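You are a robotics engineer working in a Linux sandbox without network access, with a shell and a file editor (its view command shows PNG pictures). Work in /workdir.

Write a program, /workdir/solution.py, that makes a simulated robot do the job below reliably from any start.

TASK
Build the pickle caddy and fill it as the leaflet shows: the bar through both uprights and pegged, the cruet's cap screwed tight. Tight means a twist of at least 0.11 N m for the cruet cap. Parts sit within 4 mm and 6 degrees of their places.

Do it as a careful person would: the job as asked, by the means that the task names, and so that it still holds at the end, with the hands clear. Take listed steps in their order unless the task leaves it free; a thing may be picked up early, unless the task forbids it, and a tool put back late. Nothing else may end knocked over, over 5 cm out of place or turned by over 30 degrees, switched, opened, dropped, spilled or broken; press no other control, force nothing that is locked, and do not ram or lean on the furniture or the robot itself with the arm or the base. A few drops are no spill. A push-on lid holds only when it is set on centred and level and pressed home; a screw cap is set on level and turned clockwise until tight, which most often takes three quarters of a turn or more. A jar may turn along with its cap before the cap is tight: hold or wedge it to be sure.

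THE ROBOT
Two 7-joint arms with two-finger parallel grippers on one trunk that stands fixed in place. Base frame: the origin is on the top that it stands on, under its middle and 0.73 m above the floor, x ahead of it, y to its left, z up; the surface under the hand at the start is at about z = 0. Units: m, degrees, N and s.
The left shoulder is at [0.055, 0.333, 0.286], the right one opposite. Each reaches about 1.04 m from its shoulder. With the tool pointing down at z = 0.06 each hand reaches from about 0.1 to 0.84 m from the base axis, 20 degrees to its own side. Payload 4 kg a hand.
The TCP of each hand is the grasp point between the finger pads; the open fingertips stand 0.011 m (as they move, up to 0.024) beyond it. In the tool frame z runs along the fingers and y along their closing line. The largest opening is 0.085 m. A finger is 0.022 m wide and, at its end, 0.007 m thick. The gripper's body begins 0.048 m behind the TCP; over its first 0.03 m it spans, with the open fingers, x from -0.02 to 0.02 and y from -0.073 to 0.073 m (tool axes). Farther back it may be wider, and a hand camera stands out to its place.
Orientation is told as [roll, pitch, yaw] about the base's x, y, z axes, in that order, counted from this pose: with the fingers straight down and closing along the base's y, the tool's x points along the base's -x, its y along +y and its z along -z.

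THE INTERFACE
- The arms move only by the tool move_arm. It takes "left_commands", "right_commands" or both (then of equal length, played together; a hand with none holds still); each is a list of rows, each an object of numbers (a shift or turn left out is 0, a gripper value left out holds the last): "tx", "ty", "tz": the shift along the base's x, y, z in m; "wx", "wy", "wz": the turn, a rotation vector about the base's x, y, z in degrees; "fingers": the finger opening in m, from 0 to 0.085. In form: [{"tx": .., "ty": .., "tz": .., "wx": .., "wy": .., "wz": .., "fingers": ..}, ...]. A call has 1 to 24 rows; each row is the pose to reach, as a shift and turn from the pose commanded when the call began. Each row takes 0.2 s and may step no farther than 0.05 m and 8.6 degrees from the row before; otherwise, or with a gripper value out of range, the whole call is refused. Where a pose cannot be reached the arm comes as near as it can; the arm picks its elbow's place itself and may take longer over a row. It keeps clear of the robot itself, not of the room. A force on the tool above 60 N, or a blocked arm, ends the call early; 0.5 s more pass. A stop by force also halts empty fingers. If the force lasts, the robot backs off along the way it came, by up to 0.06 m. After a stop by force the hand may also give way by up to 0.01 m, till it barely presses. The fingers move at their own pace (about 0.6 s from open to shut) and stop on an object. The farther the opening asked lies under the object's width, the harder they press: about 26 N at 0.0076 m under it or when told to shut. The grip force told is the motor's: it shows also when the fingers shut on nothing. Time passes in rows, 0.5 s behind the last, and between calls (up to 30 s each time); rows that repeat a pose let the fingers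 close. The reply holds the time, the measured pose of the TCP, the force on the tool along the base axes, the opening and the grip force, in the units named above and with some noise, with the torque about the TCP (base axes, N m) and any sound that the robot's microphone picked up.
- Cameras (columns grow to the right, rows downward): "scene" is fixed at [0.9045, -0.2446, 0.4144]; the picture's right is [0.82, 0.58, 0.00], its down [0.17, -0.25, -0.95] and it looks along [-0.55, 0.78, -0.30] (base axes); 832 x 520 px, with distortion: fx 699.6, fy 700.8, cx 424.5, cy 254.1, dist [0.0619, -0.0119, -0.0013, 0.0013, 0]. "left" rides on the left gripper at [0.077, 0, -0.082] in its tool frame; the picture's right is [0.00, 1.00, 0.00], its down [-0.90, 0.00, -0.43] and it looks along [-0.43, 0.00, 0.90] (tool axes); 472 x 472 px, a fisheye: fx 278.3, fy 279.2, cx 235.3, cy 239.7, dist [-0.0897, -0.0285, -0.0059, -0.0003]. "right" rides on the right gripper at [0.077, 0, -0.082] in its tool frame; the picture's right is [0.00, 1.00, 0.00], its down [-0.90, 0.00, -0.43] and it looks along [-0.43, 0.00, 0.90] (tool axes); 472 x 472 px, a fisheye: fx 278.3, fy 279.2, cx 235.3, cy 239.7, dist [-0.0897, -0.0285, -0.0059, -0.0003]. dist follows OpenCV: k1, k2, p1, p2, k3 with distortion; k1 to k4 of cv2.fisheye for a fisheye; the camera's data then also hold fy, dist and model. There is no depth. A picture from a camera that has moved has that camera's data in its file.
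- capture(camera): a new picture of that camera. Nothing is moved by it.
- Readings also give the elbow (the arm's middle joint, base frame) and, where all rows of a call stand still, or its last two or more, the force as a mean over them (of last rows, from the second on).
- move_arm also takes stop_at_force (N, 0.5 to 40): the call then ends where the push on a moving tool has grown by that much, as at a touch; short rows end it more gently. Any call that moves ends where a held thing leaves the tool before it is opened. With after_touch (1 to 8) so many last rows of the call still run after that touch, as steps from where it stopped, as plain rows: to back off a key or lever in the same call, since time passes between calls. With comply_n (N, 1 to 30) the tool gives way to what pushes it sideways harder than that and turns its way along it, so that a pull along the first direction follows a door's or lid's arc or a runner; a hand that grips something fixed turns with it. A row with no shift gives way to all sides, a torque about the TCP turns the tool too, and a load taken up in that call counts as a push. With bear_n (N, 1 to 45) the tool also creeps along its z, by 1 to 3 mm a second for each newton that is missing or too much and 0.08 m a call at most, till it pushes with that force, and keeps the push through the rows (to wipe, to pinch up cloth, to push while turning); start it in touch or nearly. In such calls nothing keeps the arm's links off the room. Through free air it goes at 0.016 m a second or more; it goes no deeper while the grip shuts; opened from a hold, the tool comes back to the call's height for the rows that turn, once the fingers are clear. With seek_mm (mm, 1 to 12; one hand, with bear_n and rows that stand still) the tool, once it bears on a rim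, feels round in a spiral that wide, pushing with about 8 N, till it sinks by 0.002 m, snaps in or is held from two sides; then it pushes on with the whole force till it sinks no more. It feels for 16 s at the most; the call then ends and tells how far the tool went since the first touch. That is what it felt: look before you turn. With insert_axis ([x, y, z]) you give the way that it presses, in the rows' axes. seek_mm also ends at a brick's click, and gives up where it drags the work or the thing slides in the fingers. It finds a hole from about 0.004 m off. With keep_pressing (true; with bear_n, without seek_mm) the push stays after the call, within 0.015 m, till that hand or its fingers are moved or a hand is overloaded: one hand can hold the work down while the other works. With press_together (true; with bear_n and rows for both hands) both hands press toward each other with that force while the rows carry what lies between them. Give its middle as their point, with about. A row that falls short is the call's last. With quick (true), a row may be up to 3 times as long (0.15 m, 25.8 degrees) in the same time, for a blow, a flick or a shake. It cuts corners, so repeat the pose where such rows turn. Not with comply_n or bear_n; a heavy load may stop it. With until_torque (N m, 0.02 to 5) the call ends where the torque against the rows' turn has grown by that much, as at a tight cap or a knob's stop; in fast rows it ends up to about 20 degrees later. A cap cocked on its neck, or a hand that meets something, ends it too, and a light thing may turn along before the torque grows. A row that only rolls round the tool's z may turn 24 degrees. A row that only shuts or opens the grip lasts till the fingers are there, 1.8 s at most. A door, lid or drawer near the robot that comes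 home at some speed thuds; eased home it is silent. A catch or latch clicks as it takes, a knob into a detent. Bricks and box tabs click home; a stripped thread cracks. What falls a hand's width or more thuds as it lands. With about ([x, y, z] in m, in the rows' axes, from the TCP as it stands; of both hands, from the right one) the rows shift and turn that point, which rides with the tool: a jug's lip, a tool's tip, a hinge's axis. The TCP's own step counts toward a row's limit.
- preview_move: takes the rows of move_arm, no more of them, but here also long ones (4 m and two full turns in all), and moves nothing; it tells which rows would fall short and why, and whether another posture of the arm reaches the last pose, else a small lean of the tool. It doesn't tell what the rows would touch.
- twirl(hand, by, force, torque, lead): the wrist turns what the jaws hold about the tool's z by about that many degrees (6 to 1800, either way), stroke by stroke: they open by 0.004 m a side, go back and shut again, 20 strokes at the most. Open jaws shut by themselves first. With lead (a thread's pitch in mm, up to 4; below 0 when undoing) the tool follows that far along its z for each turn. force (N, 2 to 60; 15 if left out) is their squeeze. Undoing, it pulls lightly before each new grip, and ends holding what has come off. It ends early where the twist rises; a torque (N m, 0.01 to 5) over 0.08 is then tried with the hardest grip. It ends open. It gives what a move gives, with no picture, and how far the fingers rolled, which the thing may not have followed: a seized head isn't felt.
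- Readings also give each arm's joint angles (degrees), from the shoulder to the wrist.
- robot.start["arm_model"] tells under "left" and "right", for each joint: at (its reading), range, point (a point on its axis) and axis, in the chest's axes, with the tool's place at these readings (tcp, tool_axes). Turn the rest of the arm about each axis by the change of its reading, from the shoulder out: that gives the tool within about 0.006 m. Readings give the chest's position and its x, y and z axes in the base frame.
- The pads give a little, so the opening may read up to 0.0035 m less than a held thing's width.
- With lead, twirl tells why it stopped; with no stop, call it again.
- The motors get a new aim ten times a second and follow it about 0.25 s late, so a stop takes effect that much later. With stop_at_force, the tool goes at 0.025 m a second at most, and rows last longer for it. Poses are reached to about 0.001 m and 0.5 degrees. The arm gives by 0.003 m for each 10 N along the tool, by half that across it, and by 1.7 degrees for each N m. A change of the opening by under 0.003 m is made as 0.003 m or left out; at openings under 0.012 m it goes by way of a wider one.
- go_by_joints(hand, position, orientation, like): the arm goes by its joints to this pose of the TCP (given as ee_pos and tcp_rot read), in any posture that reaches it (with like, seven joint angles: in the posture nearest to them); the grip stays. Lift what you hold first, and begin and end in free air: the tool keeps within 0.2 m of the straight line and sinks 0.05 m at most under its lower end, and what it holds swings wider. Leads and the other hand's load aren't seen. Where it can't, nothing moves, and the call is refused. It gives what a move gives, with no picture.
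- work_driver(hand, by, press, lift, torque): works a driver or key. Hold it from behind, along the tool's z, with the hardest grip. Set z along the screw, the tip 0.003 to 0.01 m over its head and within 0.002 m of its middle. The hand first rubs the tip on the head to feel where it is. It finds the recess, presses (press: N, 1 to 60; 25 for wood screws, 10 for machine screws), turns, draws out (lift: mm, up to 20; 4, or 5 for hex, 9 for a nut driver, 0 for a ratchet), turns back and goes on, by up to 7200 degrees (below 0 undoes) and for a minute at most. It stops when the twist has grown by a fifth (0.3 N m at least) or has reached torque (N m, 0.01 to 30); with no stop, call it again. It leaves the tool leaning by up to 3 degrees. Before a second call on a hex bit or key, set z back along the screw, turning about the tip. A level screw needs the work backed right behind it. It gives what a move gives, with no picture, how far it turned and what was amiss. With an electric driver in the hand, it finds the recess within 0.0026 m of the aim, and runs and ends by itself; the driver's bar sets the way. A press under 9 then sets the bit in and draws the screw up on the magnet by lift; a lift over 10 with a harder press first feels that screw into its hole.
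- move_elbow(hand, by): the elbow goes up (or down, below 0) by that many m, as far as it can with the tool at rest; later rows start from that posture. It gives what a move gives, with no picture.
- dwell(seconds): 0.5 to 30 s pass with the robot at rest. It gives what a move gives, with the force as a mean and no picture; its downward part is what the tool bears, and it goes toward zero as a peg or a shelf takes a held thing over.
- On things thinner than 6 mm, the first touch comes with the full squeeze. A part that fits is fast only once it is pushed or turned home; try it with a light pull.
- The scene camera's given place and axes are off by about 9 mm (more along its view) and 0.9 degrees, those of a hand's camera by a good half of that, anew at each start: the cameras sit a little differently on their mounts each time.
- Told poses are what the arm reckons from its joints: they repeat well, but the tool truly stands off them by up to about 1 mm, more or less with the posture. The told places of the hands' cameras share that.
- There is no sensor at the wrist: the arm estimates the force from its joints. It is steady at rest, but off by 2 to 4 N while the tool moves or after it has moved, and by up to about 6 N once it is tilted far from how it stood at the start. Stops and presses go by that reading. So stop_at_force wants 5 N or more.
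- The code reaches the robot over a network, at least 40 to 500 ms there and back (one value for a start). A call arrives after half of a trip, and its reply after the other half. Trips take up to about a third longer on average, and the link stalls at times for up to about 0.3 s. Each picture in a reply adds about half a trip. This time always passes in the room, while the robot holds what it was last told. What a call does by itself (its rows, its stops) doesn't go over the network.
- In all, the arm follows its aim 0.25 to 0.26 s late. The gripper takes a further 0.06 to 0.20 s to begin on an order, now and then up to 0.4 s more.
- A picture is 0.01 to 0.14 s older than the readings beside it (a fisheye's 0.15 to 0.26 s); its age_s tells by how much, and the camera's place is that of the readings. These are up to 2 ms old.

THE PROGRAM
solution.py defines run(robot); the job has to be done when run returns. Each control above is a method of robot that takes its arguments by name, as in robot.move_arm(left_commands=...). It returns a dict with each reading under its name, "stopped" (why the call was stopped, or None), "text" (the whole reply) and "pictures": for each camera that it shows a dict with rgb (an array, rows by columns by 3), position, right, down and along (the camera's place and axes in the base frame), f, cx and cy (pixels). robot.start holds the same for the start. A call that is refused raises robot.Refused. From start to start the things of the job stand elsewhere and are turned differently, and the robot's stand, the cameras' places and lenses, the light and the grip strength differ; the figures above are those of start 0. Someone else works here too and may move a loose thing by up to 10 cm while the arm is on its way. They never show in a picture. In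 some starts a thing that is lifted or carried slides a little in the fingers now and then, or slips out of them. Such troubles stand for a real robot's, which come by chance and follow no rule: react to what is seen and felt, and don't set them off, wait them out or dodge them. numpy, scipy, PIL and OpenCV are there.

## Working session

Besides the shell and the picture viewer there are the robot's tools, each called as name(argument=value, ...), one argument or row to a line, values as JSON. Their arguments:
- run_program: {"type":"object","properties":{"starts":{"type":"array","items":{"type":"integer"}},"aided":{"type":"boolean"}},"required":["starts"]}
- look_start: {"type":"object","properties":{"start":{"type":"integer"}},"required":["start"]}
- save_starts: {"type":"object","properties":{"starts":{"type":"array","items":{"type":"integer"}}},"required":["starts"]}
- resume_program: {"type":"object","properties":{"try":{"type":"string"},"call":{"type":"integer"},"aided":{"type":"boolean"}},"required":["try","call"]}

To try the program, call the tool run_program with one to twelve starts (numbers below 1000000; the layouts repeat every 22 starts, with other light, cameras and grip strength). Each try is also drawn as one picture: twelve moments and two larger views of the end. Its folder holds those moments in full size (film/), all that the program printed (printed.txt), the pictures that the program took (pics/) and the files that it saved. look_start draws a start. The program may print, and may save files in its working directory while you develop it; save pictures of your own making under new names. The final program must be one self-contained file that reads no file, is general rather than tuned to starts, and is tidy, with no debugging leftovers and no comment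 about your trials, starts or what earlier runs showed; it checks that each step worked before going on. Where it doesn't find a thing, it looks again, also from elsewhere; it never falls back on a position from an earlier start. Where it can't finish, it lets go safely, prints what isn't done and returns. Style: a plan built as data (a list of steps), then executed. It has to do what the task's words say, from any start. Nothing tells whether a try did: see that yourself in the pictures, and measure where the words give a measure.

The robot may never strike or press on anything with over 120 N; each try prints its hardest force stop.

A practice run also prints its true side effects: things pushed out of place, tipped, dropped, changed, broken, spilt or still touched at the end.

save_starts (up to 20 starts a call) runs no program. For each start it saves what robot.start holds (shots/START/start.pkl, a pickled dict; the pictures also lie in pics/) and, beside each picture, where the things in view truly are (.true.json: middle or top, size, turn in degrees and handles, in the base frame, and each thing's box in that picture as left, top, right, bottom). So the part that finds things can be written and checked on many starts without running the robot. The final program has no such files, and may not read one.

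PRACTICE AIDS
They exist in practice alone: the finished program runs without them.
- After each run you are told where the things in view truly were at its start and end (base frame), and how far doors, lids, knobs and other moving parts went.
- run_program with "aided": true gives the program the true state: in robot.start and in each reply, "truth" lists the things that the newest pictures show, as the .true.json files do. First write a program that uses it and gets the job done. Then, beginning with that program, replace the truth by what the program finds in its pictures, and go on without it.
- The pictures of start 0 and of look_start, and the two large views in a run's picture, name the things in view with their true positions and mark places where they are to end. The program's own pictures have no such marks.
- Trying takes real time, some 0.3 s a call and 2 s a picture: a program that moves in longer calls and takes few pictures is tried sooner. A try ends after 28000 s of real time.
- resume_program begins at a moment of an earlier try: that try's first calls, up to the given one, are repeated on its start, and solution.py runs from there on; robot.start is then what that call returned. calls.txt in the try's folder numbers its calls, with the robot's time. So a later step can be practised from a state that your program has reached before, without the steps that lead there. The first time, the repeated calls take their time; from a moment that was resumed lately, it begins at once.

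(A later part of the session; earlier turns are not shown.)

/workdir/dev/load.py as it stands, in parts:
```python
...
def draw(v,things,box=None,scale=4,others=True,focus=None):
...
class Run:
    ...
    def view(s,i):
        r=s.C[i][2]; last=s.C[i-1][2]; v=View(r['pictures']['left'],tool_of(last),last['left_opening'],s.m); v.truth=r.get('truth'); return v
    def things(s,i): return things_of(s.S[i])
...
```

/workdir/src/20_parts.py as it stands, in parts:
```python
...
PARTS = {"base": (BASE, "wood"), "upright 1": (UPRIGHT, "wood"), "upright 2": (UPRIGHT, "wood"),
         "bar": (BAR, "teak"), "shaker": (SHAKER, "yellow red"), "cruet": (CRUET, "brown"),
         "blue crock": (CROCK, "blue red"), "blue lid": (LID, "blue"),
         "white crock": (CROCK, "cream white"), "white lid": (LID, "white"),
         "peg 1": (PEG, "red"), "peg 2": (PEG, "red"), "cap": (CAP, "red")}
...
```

```bash
cd /workdir && grep -n "TURN_CAP\|TROUBLE\|====\|CHECK\|SEE_BASE\|LOCATE" runs/018_start20/log.txt | tail -42 | cut -c1-160; tail -40 runs/018_start20/log.txt | cut -c1-170; cat runs/018_start20/printed.txt | tail
```

```text
47:SEE_BASE base (390.2 650.1 24.0) T0.0 err(-0.8 0.1 0.0) trueT0 yawerr0.5 sc(80) cpu0
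59:SEE_BASE base (389.8 650.8 24.0) T0.0 err(-1.2 0.8 0.0) trueT0 yawerr0.6 sc(84) cpu0
65:TURN_CAP twist -0.070 angle 90 [(25.0, 0.055, 0), (149.0, 0.1, 0)] sc() cpu0
70:SEE_BASE base (389.9 651.1 24.0) T0.0 err(-1.1 1.1 0.0) trueT0 yawerr0.6 sc(84) cpu0
76:TURN_CAP twist -0.020 angle 90 [(23.0, 0.055, 0), (59.0, 0.099, 0)] sc() cpu0
81:SEE_BASE base (390.0 651.0 24.0) T0.0 err(-1.0 1.0 0.0) trueT0 yawerr0.6 sc(84) cpu0
87:TURN_CAP twist -0.150 angle 90 [(23.0, 0.055, 0), (-31.0, 0.099, 0)] sc() cpu0
92:SEE_BASE base (390.1 650.9 24.0) T0.0 err(-0.9 0.9 -0.0) trueT0 yawerr0.6 sc(84) cpu0
98:TURN_CAP twist -0.020 angle 90 [(20.0, 0.055, 0), (-122.0, 0.098, 0)] sc() cpu0
103:SEE_BASE base (390.2 651.0 24.0) T0.0 err(-0.8 1.0 -0.0) trueT0 yawerr0.6 sc(83) cpu0
109:TURN_CAP twist -0.230 angle 90 [(18.0, 0.055, 0), (148.0, 0.097, 0)] sc() cpu0
114:SEE_BASE base (390.4 650.7 24.0) T0.0 err(-0.6 0.7 -0.0) trueT0 yawerr0.6 sc(84) cpu0
120:TURN_CAP twist -0.050 angle 90 [(18.0, 0.055, 0), (57.0, 0.096, 0)] sc() cpu0
125:SEE_BASE base (390.3 651.2 24.0) T0.0 err(-0.7 1.2 -0.0) trueT0 yawerr0.6 sc(83) cpu0
131:TURN_CAP twist -0.070 angle 90 [(16.0, 0.055, 0), (-33.0, 0.096, 0)] sc() cpu0
136:SEE_BASE base (390.3 650.7 24.0) T0.0 err(-0.7 0.7 -0.0) trueT0 yawerr0.6 sc(84) cpu0
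142:TURN_CAP twist -0.150 angle 90 [(14.0, 0.055, 0), (-123.0, 0.095, 0)] sc() cpu0
147:SEE_BASE base (390.2 651.3 24.0) T0.0 err(-0.8 1.3 -0.0) trueT0 yawerr0.6 sc(83) cpu0
161:TURN_CAP twist 0.038 angle 90 [(3.0, 0.055, 0), (147.0, 0.094, 0)] sc() cpu0
166:SEE_BASE base (390.5 650.8 24.0) T0.0 err(-0.5 -0.2 -0.0) trueT0 yawerr0.6 sc(84) cpu0
180:TURN_CAP twist 0.008 angle 90 [(-65.0, 0.055, 0), (59.0, 0.094, 0)] sc() cpu0
185:SEE_BASE base (390.8 651.0 24.0) T0.0 err(-1.2 -0.0 -0.0) trueT0 yawerr0.5 sc(84) cpu0
198:TURN_CAP twist 0.069 angle 90 [(-150.0, 0.055, 0), (-26.0, 0.094, 0)] sc() cpu0
203:SEE_BASE base (391.4 651.6 24.0) T0.0 err(-0.6 0.6 -0.0) trueT0 yawerr0.5 sc(85) cpu0
217:TURN_CAP twist 0.044 angle 90 [(154.0, 0.055, 0), (-82.0, 0.094, 0)] sc() cpu0
222:SEE_BASE base (391.9 651.7 24.0) T0.0 err(-0.1 0.7 -0.0) trueT0 yawerr0.5 sc(84) cpu0
236:TURN_CAP twist 0.096 angle 90 [(82.0, 0.055, 0), (-154.0, 0.094, 0)] sc() cpu0
241:SEE_BASE base (391.8 651.5 24.0) T0.0 err(-1.2 0.5 -0.0) trueT0 yawerr0.5 sc(83) cpu0
255:TURN_CAP twist 0.155 angle 90 [(1.0, 0.055, 0), (125.0, 0.094, 0)] sc() cpu0
260:SEE_BASE base (392.8 651.4 24.0) T0.0 err(-0.2 0.4 -0.0) trueT0 yawerr0.4 sc(78) cpu0
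261:CHECK_SEAT cap (357.0 615.1 94.0) T0.0 err(0.0 -0.9 0.0) trueT0 sc(78 78) cpu0
262:==== DONE cap t751
263:==== STEP bar call 218 t751
271:LOCATE 0.82 bar (265.7 606.5 20.8) T0.4 err(-0.3 1.5 0.8) trueT0 yawerr0.8 sc(85 82 85) cpu0
284:!!!! TROUBLE the base is not to be seen
302:LOCATE 0.86 bar (266.0 606.9 21.0) T0.7 err(-0.0 -2.1 1.0) trueT0 yawerr0.2 sc(86 86) cpu0
315:!!!! TROUBLE the base is not to be seen
333:LOCATE 0.85 bar (266.1 606.2 20.8) T1.4 err(0.1 -2.8 0.8) trueT0 yawerr0.4 sc(85 86) cpu0
346:!!!! TROUBLE the base is not to be seen
364:LOCATE 0.84 bar (265.7 604.3 20.5) T0.2 err(-0.3 -2.7 0.5) trueT0 yawerr0.1 sc(86 84 86) cpu0
377:!!!! TROUBLE the base is not to be seen
388:==== FAILED bar t914
  #284 move 16  t865 (264.2 629.0 65.4) (-1.7 -0.3 -84.7) F(-0.1 2.5 1.7) T(-0.20 -0.05 0.10) op16.0 (-31 33 33 121 -29 35 -11) 
  #285 dwel 0 second=0.5 t866 (264.3 629.4 65.5) (-1.7 -0.3 -84.7) F(-0.2 2.5 1.7) T(-0.20 -0.04 0.11) op16.0 (-31 33 33 121 -29 35 -11) 
  #286 capt
SEE_LOAD bar (265.6 607.6 46.1) T1.9 err(0.6 -1.4 1.1) trueT1 yawerr0.6 inhand(-21.7 -0.2 19.6)(-0.4 0.2 -57.3) sc(78 79) cpu0
  #287 move 1  t868 (264.8 628.0 59.9) (-1.8 -0.3 -84.7) F(-1.6 1.5 1.8) T(-0.13 -0.36 0.12) op16.0 (-32 34 32 121 -29 34 -11) 
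  #288 move 13 stop_a=7 t871 (264.7 627.3 40.6) (-1.1 -0.4 -85.3) F(-0.5 -0.8 2.4) T(0.21 -0.47 0.01) op16.0 (-34 36 29 122 -32 30 -7) ["stopped in row 13 (left hand): th
  #289 move 1  t872 (264.7 627.3 40.5) (-1.1 -0.4 -85.3) F(-0.4 -0.6 2.0) T(0.11 -0.47 0.00) op25.2 (-34 36 29 122 -32 30 -7) 
  #290 move 4  t873 (265.9 627.3 90.2) (-1.0 -0.3 -85.3) F(-0.5 0.7 -0.4) T(0.07 -0.02 -0.22) op25.2 (-30 30 35 120 -26 39 -13) 
FIND_STRAYS set()
  #291 move 3  t875 (265.9 606.1 161.6) (-0.2 0.2 -90.1) F(0.0 0.0 0.3) T(-0.04 -0.14 -0.17) op25.2 (-22 19 40 119 -16 48 -19) 
  #292 dwel 0 second=0.5 t876 (265.8 606.2 161.4) (-0.3 0.2 -90.0) F(-0.3 0.1 0.1) T(-0.05 -0.18 -0.17) op25.2 (-22 19 40 119 -16 48 -19) 
  #293 capt
  #294 move 14  t880 (265.9 605.4 161.2) (0.0 0.0 169.7) F(-1.2 1.2 1.1) T(-0.28 -0.38 0.11) op25.2 (-41 16 16 118 -6 46 70) 
  #295 dwel 0 second=0.5 t881 (265.9 605.4 161.1) (0.0 -0.1 169.9) F(-1.1 1.3 1.0) T(-0.29 -0.38 0.11) op25.2 (-41 16 16 118 -6 46 70) 
  #296 capt
LOCATE 0.84 bar (265.7 604.3 20.5) T0.2 err(-0.3 -2.7 0.5) trueT0 yawerr0.1 sc(86 84 86) cpu0
TAKE bar cost2.4 grip[-24, 0, 0] tilt0 roll-40>-31
  #297 move 14  t886 (262.9 628.4 90.3) (0.3 -0.3 -84.9) F(-0.8 -0.3 2.1) T(0.00 -0.49 -0.03) op34.4 (-28 30 39 121 -31 39 -7) 
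  #298 dwel 0 second=0.5 t887 (263.0 628.4 90.3) (0.3 -0.3 -84.8) F(-0.7 -0.2 1.7) T(-0.02 -0.49 -0.04) op34.4 (-28 30 39 121 -31 39 -7) 
  #299 capt
  #300 move 1  t888 (264.3 626.5 80.7) (-0.4 0.4 -84.9) F(-0.9 -0.3 1.6) T(0.10 -0.27 0.01) op34.4 (-27 31 38 122 -32 37 -8) 
  #301 move 8 stop_a=8 t890 (264.0 628.7 40.6) (-0.7 0.2 -84.8) F(-1.7 0.2 1.9) T(0.01 -0.41 0.17) op34.4 (-32 37 33 123 -37 31 -3) 
  #302 move 1  t892 (263.9 628.7 40.8) (-0.7 0.2 -84.9) F(-1.3 0.3 1.9) T(0.02 -0.35 0.16) op16.0 (-32 37 33 123 -37 31 -3) 
TAKE bar (265.9 603.9 21.1) T0.7 err(-0.1 -3.1 1.1) trueT0 yawerr0.1 sc(86 80) cpu0
  #303 move 4  t893 (264.5 628.5 65.2) (-0.7 0.2 -84.9) F(-0.3 -0.2 -0.4) T(0.12 -0.18 -0.20) op16.0 (-29 34 36 122 -34 35 -6) 
  #304 move 16  t898 (391.0 901.1 163.0) (-0.2 -0.4 -89.5) F(0.1 0.5 0.2) T(-0.08 0.01 0.00) op16.0 (-48 59 38 42 -32 86 -18) 
  #305 dwel 0 second=0.5 t899 (391.3 901.6 163.2) (-0.2 -0.4 -89.5) F(-0.4 0.4 -0.1) T(-0.08 -0.12 0.01) op16.0 (-48 59 38 42 -32 86 -18) 
  #306 capt
!!!! TROUBLE the base is not to be seen
RECOVER 
  #307 move 4  t902 (391.1 901.2 187.8) (-0.3 -0.4 -89.4) F(-1.3 0.1 -2.0) T(0.16 -0.30 -0.26) op16.0 (-49 58 38 39 -31 90 -19) 
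  #308 move 16  t906 (263.5 628.0 65.4) (-0.6 0.4 -84.8) F(0.6 0.7 0.5) T(-0.08 -0.03 0.04) op16.0 (-29 33 36 122 -33 34 -6) 
  #309 dwel 0 second=0.5 t907 (263.8 628.2 65.5) (-0.6 0.4 -84.8) F(0.5 0.8 0.7) T(-0.08 -0.05 0.03) op16.0 (-29 33 36 122 -33 34 -6) 
  #310 capt
SEE_LOAD bar (265.5 605.1 45.7) T0.6 err(0.5 -1.9 0.7) trueT0 yawerr0.3 inhand(-23.3 -0.2 19.6)(0.1 -0.0 -57.3) sc(80 80) cpu0
  #311 move 1  t908 (265.2 627.2 60.6) (-0.7 0.3 -85.3) F(-0.7 1.4 0.0) T(-0.30 -0.25 0.11) op16.0 (-30 34 35 122 -34 34 -6) 
  #312 move 13 stop_a=7 t911 (263.8 627.2 40.7) (-0.7 0.2 -85.2) F(-1.1 0.2 2.1) T(0.10 -0.40 0.05) op16.0 (-32 36 32 123 -37 30 -3) ["stopped in row 12 (left hand): the 
  #313 move 1  t912 (263.8 627.2 40.6) (-0.7 0.2 -85.2) F(-0.9 0.2 1.9) T(0.18 -0.41 0.06) op25.2 (-32 36 32 123 -37 30 -3) 
  #314 move 4  t914 (264.6 626.8 90.7) (-0.6 0.3 -85.2) F(-0.8 0.4 -0.8) T(0.20 -0.28 -0.08) op25.2 (-27 30 39 121 -29 38 -10) 
==== FAILED bar t914
bar: the base is not to be seen
bar: the base is not to be seen
bar: the base is not to be seen
bar: the base is not to be seen
```

View /workdir/runs/018_start20/film.png

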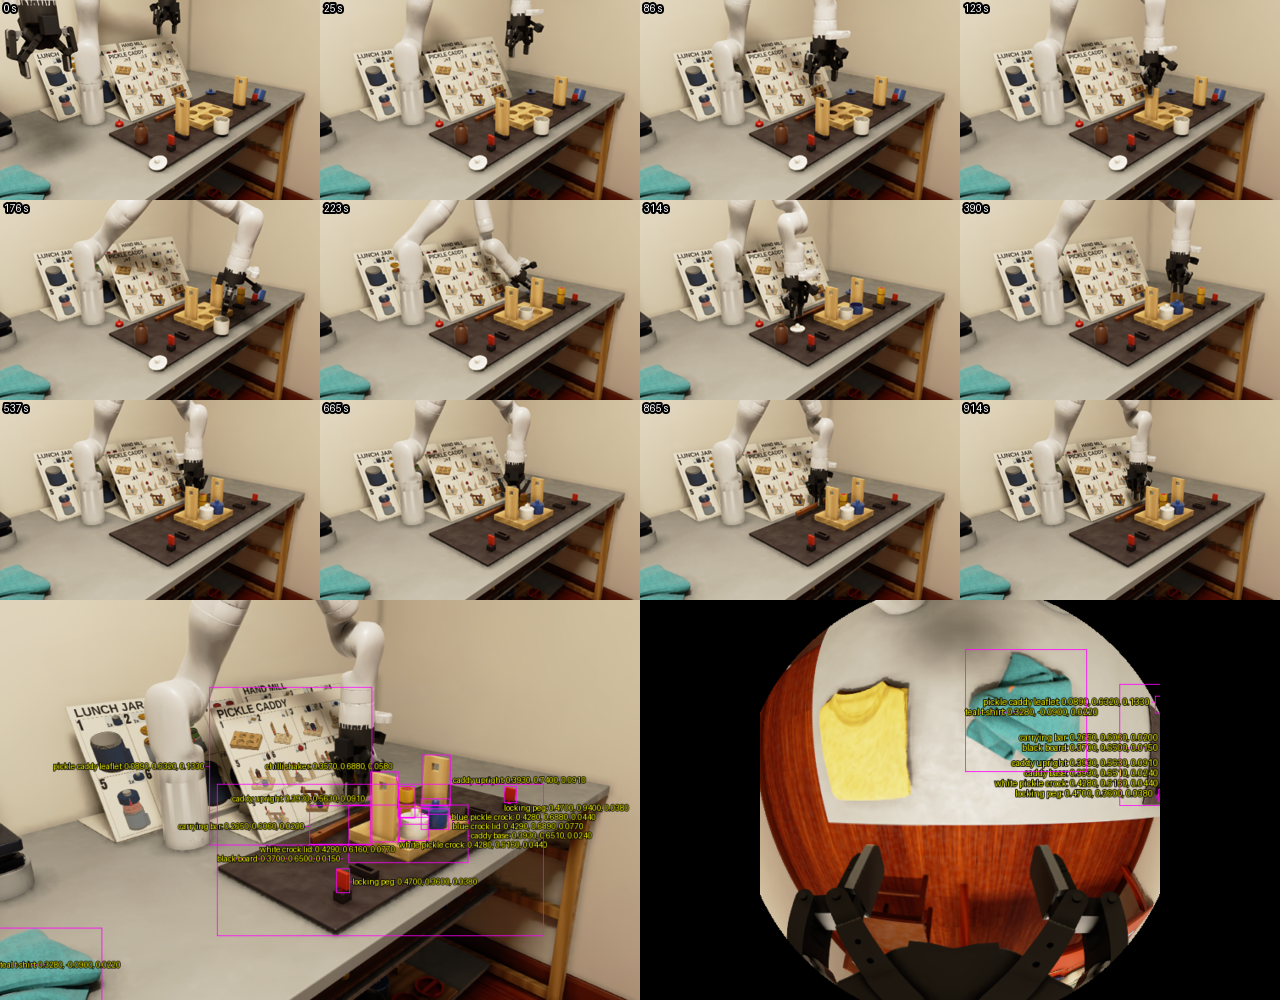

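```bash
cd /workdir && cat dev/load.py; ls runs/018_start20/pics | tail -5
```

```text
import glob,pickle,sys,json,time,os
sys.path.insert(0,'/workdir/dev')
from v import sheet,grid
exec(''.join(open(f).read() for f in sorted(glob.glob('/workdir/src/[0-9]*.py'))))
def tool_of(r,side='left'):
    return frame(r[side+'_ee_pos'],Rotation.from_euler('xyz',r[side+'_tcp_rot'],degrees=True).as_matrix()@np.diag([-1.,1,-1]))
TN={'caddy base':'base','white pickle crock':'white crock','blue pickle crock':'blue crock','soy cruet':'cruet','chilli shaker':'shaker','caddy upright':'upright','locking peg':'peg','carrying bar':'bar','white crock lid':'white lid','blue crock lid':'blue lid','cruet cap':'cap','pickle caddy leaflet':'leaflet','black board':'board'}
def truths(lists):
    T={}
    for L in lists:
        for t in L or []:
            if t['name'] in TN: T[(TN[t['name']],round(t['centre'][1],1) if TN[t['name']] in('upright','peg') else 0)]=t
    out={}
    for (n,_),t in sorted(T.items()):
        if n in('upright','peg'): n=n+(' 2' if n+' 1' in out else ' 1')
        out[n]=t
    return out
def true_thing(n,t):
    s,p=PARTS[n]; R=turn(Z*t['yaw']*DEG)
    return Thing(n,s,p,frame(np.array(t['centre'])-R@s.middle,R))
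def survey_data(s):
    d=pickle.load(open(glob.glob(f'/workdir/runs/007_start{s}/log.pkl')[0],'rb')); m=Mount()
    V=[View(l['pic'],tool_of(l['read']),l['read']['left_opening'],m) for l in d['log']]
    return V,m,truths([d['start']['truth']]+[l['truth'] for l in d['log']])
SURV=[1,2,3,4,6,7,9,10,11,12,13,17]
def draw(v,things,box=None,scale=4,others=True,focus=None):
    im=cv2.resize(v.rgb,None,fx=scale,fy=scale,interpolation=cv2.INTER_CUBIC)
    for t in things:
        o=Outline(v,t,[x for x in things if x is not t] if others else [])
        if len(o):
            for p,r in zip(v.pixels(carry(t.pose,o.points)),o.rim): cv2.circle(im,tuple(np.rint((p+0.5)*scale-0.5).astype(int)),1,(0,255,0) if r else (0,255,255),-1)
    if box:
        c=v.pixels(things[0].centre if focus is None else focus)*scale; h=box*scale//2
        im=cv2.copyMakeBorder(im,2*h,2*h,2*h,2*h,0); c=np.clip(c,-h,472*scale+h).astype(int)+2*h
        im=im[c[1]-h:c[1]+h,c[0]-h:c[0]+h]
    return im
def calls(run):
    f=open(glob.glob(f'/workdir/runs/{run}*/calls.pkl')[0],'rb'); out=[]
    while True:
        try: out.append(pickle.load(f))
        except Exception: return out
def run_views(run,m=None,cam='left'):
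    m=m or Mount(); V={}; last=None
    for i,(n,kw,r) in enumerate(calls(run)):
        if isinstance(r,str): continue
        if 'left_ee_pos' in r: last=r
        if n=='capture' and kw['camera']==cam:
            V[i]=View(r['pictures'][cam],tool_of(last,cam),last[cam+'_opening'],m); V[i].truth=r.get('truth')
    return V,m
def states(run):
    f=open(glob.glob(f'/workdir/runs/{run}*/states.pkl')[0],'rb'); out={}
    while True:
        try: k,v=pickle.load(f); out[k]=v
        except EOFError: return out
def things_of(st):
    out={}
    for k,(n,p) in st['things'].items():
        so,pa=PARTS[n] if n in PARTS else ({'table':TABLE,'column':COLUMN,'board':BOARD,'leaflet':LEAFLET_STAND}.get(n) or RACKS[PARTS[k[8:]][0]],'black')
        out[k]=Thing(n,so,pa,np.array(p))
    return out
class Run:
    def __init__(s,run):
        s.C=calls(run); s.S=states(run); s.m=Mount(); s.caps=[i for i,c in enumerate(s.C) if c[0]=='capture']; s.m.offset=s.S[s.caps[-1]]['mount']
    def view(s,i):
        r=s.C[i][2]; last=s.C[i-1][2]; v=View(r['pictures']['left'],tool_of(last),last['left_opening'],s.m); v.truth=r.get('truth'); return v
    def things(s,i): return things_of(s.S[i])
    def after(s,i): return things_of(s.S[s.caps[min(s.caps.index(i)+1,len(s.caps)-1)]])
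    def truth(s,i,t):
        c=[x for x in s.C[i][2].get('truth') or [] if TN.get(x['name'])==t.name.rstrip(' 12')]
        return min(c,key=lambda x:norm(t.centre-x['centre'])) if c else None
638_left.png
645_left.json
645_left.png
649_left.json
649_left.png
```

```bash
cd /workdir && cat > dev/a1.py <<'E'
from load import *
R=Run('018_start20')
ims=[]
for i in (306,):
    v=R.view(i); T=R.things(i)
    ims.append(cv2.resize(v.rgb,None,fx=2,fy=2))
    ims.append(draw(v,[t for k,t in T.items() if k in PARTS],scale=2))
cv2.imwrite('/tmp/a.png',np.hstack(ims)[...,::-1])
E
cd dev && python3 a1.py
```

```text
(no output)
```

View /tmp/a.png

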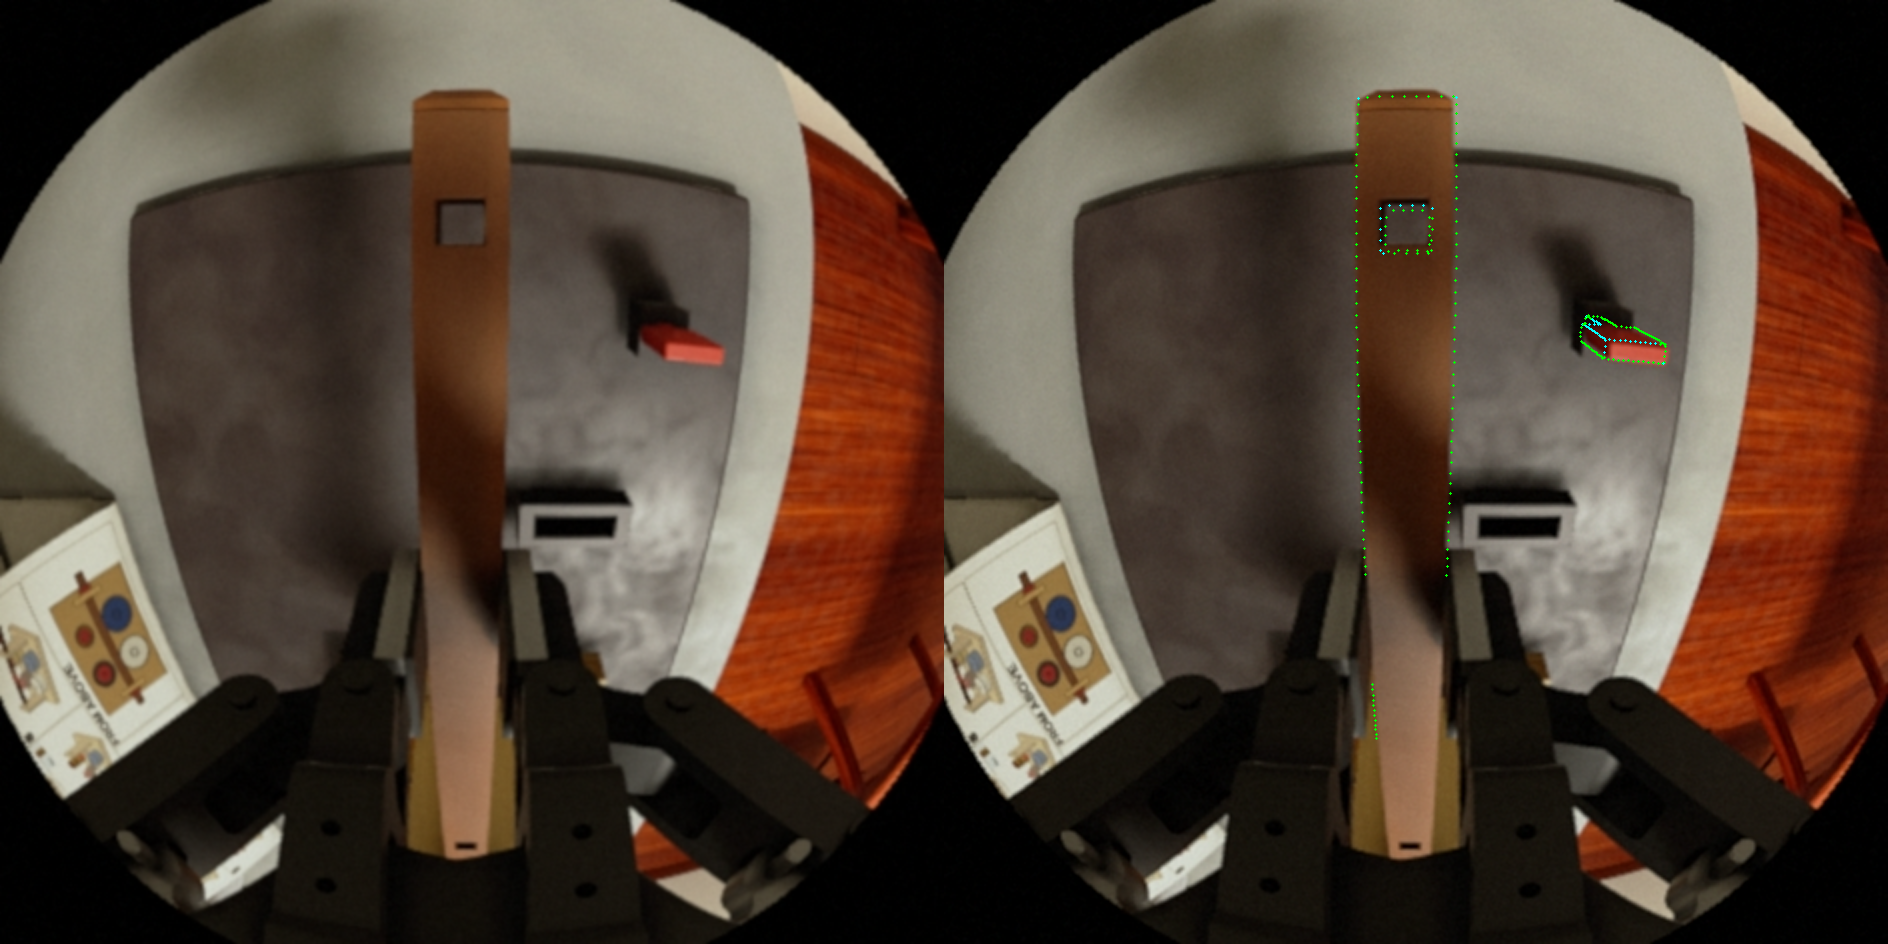

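```bash
cd /workdir && ls runs; ls dev; python3 - <<'E'
import pickle
d=pickle.load(open('shots/0/start.pkl','rb')) if __import__('os').path.exists('shots/0/start.pkl') else None
for j in d['arm_model']['left']['joints'] if 'joints' in d['arm_model']['left'] else d['arm_model']['left']: print(j)
E
```

```text
002_start1
004_start0
005_start8
006_start8
007_start1
007_start10
007_start11
007_start12
007_start13
007_start17
007_start2
007_start3
007_start4
007_start6
007_start7
007_start9
008_start8
009_start8
010_start8
011_start8
012_start8
013_start8
014_start8
015_start8
016_start8
017_start12
017_start20
017_start4
017_start8
018_start20
_res.py
a1.py
e1.py
e2.py
e3.py
e4.py
e5.py
e6.py
e7.py
e8.py
ehead.py
load.py
mini.py
mkres.py
rec.py
t1.py
t2.py
t3.py
t4.py
trace.py
v.py
at
range
point
axis
slides
tcp
tool_axes
```

```bash
cd /workdir && python3 - <<'E'
import pickle
d=pickle.load(open('shots/0/start.pkl','rb'))
print(d['arm_model']['left']['range'])
E
for r in 009 010 011 012 013 014 015 016; do echo == $r; wc -l runs/${r}_start8/log.txt; done; cat dev/e6.py dev/e7.py dev/e8.py | cut -c1-220
```

```text
[[-175.0, 175.0], [-126.0, 126.0], [-175.0, 175.0], [2.0, 145.0], [-175.0, 175.0], [-117.0, 117.0], [-175.0, 175.0]]
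== 009
40 runs/009_start8/log.txt
== 010
21 runs/010_start8/log.txt
== 011
100 runs/011_start8/log.txt
== 012
68 runs/012_start8/log.txt
== 013
60 runs/013_start8/log.txt
== 014
64 runs/014_start8/log.txt
== 015
118 runs/015_start8/log.txt
== 016
130 runs/016_start8/log.txt
    at((0.4157,0.6608,0.120)); up(0.098,step=0.002,stop_at_force=7); look()
    robot.dwell(seconds=0.5)
    for stroke in range(8):
        p0=A.pose.copy(); say('stroke',stroke)
        for k in range(2):
            A.play([frame(A.pose[:3,3],turn(-Z*a*DEG)@A.pose[:3,:3]) for a in (0,0,0,5,10,15,20,25,30,35,40,45,45,45)],bear_n=15,until_torque=0.2)
            if A.stopped: break
        st=A.stopped; look()
        if st and stroke>0: break
        A.set_opening(0.042); look(); A.move(frame(A.pose[:3,3],p0[:3,:3])); A.set_opening(0.02)
    A.note(robot.dwell(seconds=0.5))
    A.set_opening(0.042); A.note(robot.dwell(seconds=0.5)); look(); up(0.2); look()
    for stroke in range(4):
        p0=A.pose.copy(); say('stroke',stroke)
        for k in range(4):
            A.play([frame(A.pose[:3,3],turn(-Z*a*DEG)@A.pose[:3,:3]) for a in ((0,0,0,0) if k==0 else ())+(6,12,18,24,24,24,24)],bear_n=15,keep_pressing=True)
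            look(); say('     ====',tr('cruet cap')['yaw'],tr('cruet cap')['centre'],tr('soy cruet')['yaw'],tr('caddy base')['yaw'],'Tz',A.torque[2],'Fz',A.force[2],'z',A.pose[2,3])
        A.set_opening(0.042); A.move(frame((0.4177,0.6620,0.103),tool_axes(-60*DEG))); A.set_opening(0.02)
    say(tr('cruet cap'))
    A.set_opening(0.042);  up(0.2); look()
    def rep(tag):
        look(); a,b=tr('cruet cap')['yaw'],tr('soy cruet')['yaw']; say('     ====',tag,a,b,'rel',(a-b)%360,tr('caddy base')['centre'],tr('caddy base')['tilt'],tr('soy cruet')['tilt'],'z',A.pose[2,3],'op',A.opening)
    A.set_opening(0.042); look()
    for tilt,N in ((0,16),(0,19),(2,16),(3.5,16),(5,16),(5,8),(0,16)):
        c=tr('cruet cap')['centre']; up(0.112); A.move(frame((c[0],c[1],0.107),tool_axes(-60*DEG))); A.move(frame((c[0],c[1],0.107),tool_axes(-60*DEG))); A.set_opening(0.02)
        A.move(turned(A.pose,turn(unit((1,1,0))*tilt*DEG),np.array([c[0],c[1],0.03])))
        A.play([shifted(A.pose,-Z*N*0.0003)]); say('     ==== F',A.force,A.torque)
        T=[];F=[]
        for k in range(6):
            z=A.pose[:3,2]; A.play([frame(A.pose[:3,3],turn(z*a*DEG)@A.pose[:3,:3]) for a in (5,10)],bear_n=N); T.append(A.torque[2]); F.append(A.force)
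        say('     ====',T,np.mean(T),np.mean(F,0),A.torque); rep((tilt,N))
        A.play([shifted(A.pose,Z*N*0.0003)]); A.set_opening(0.042)
    up(0.2); look()
```

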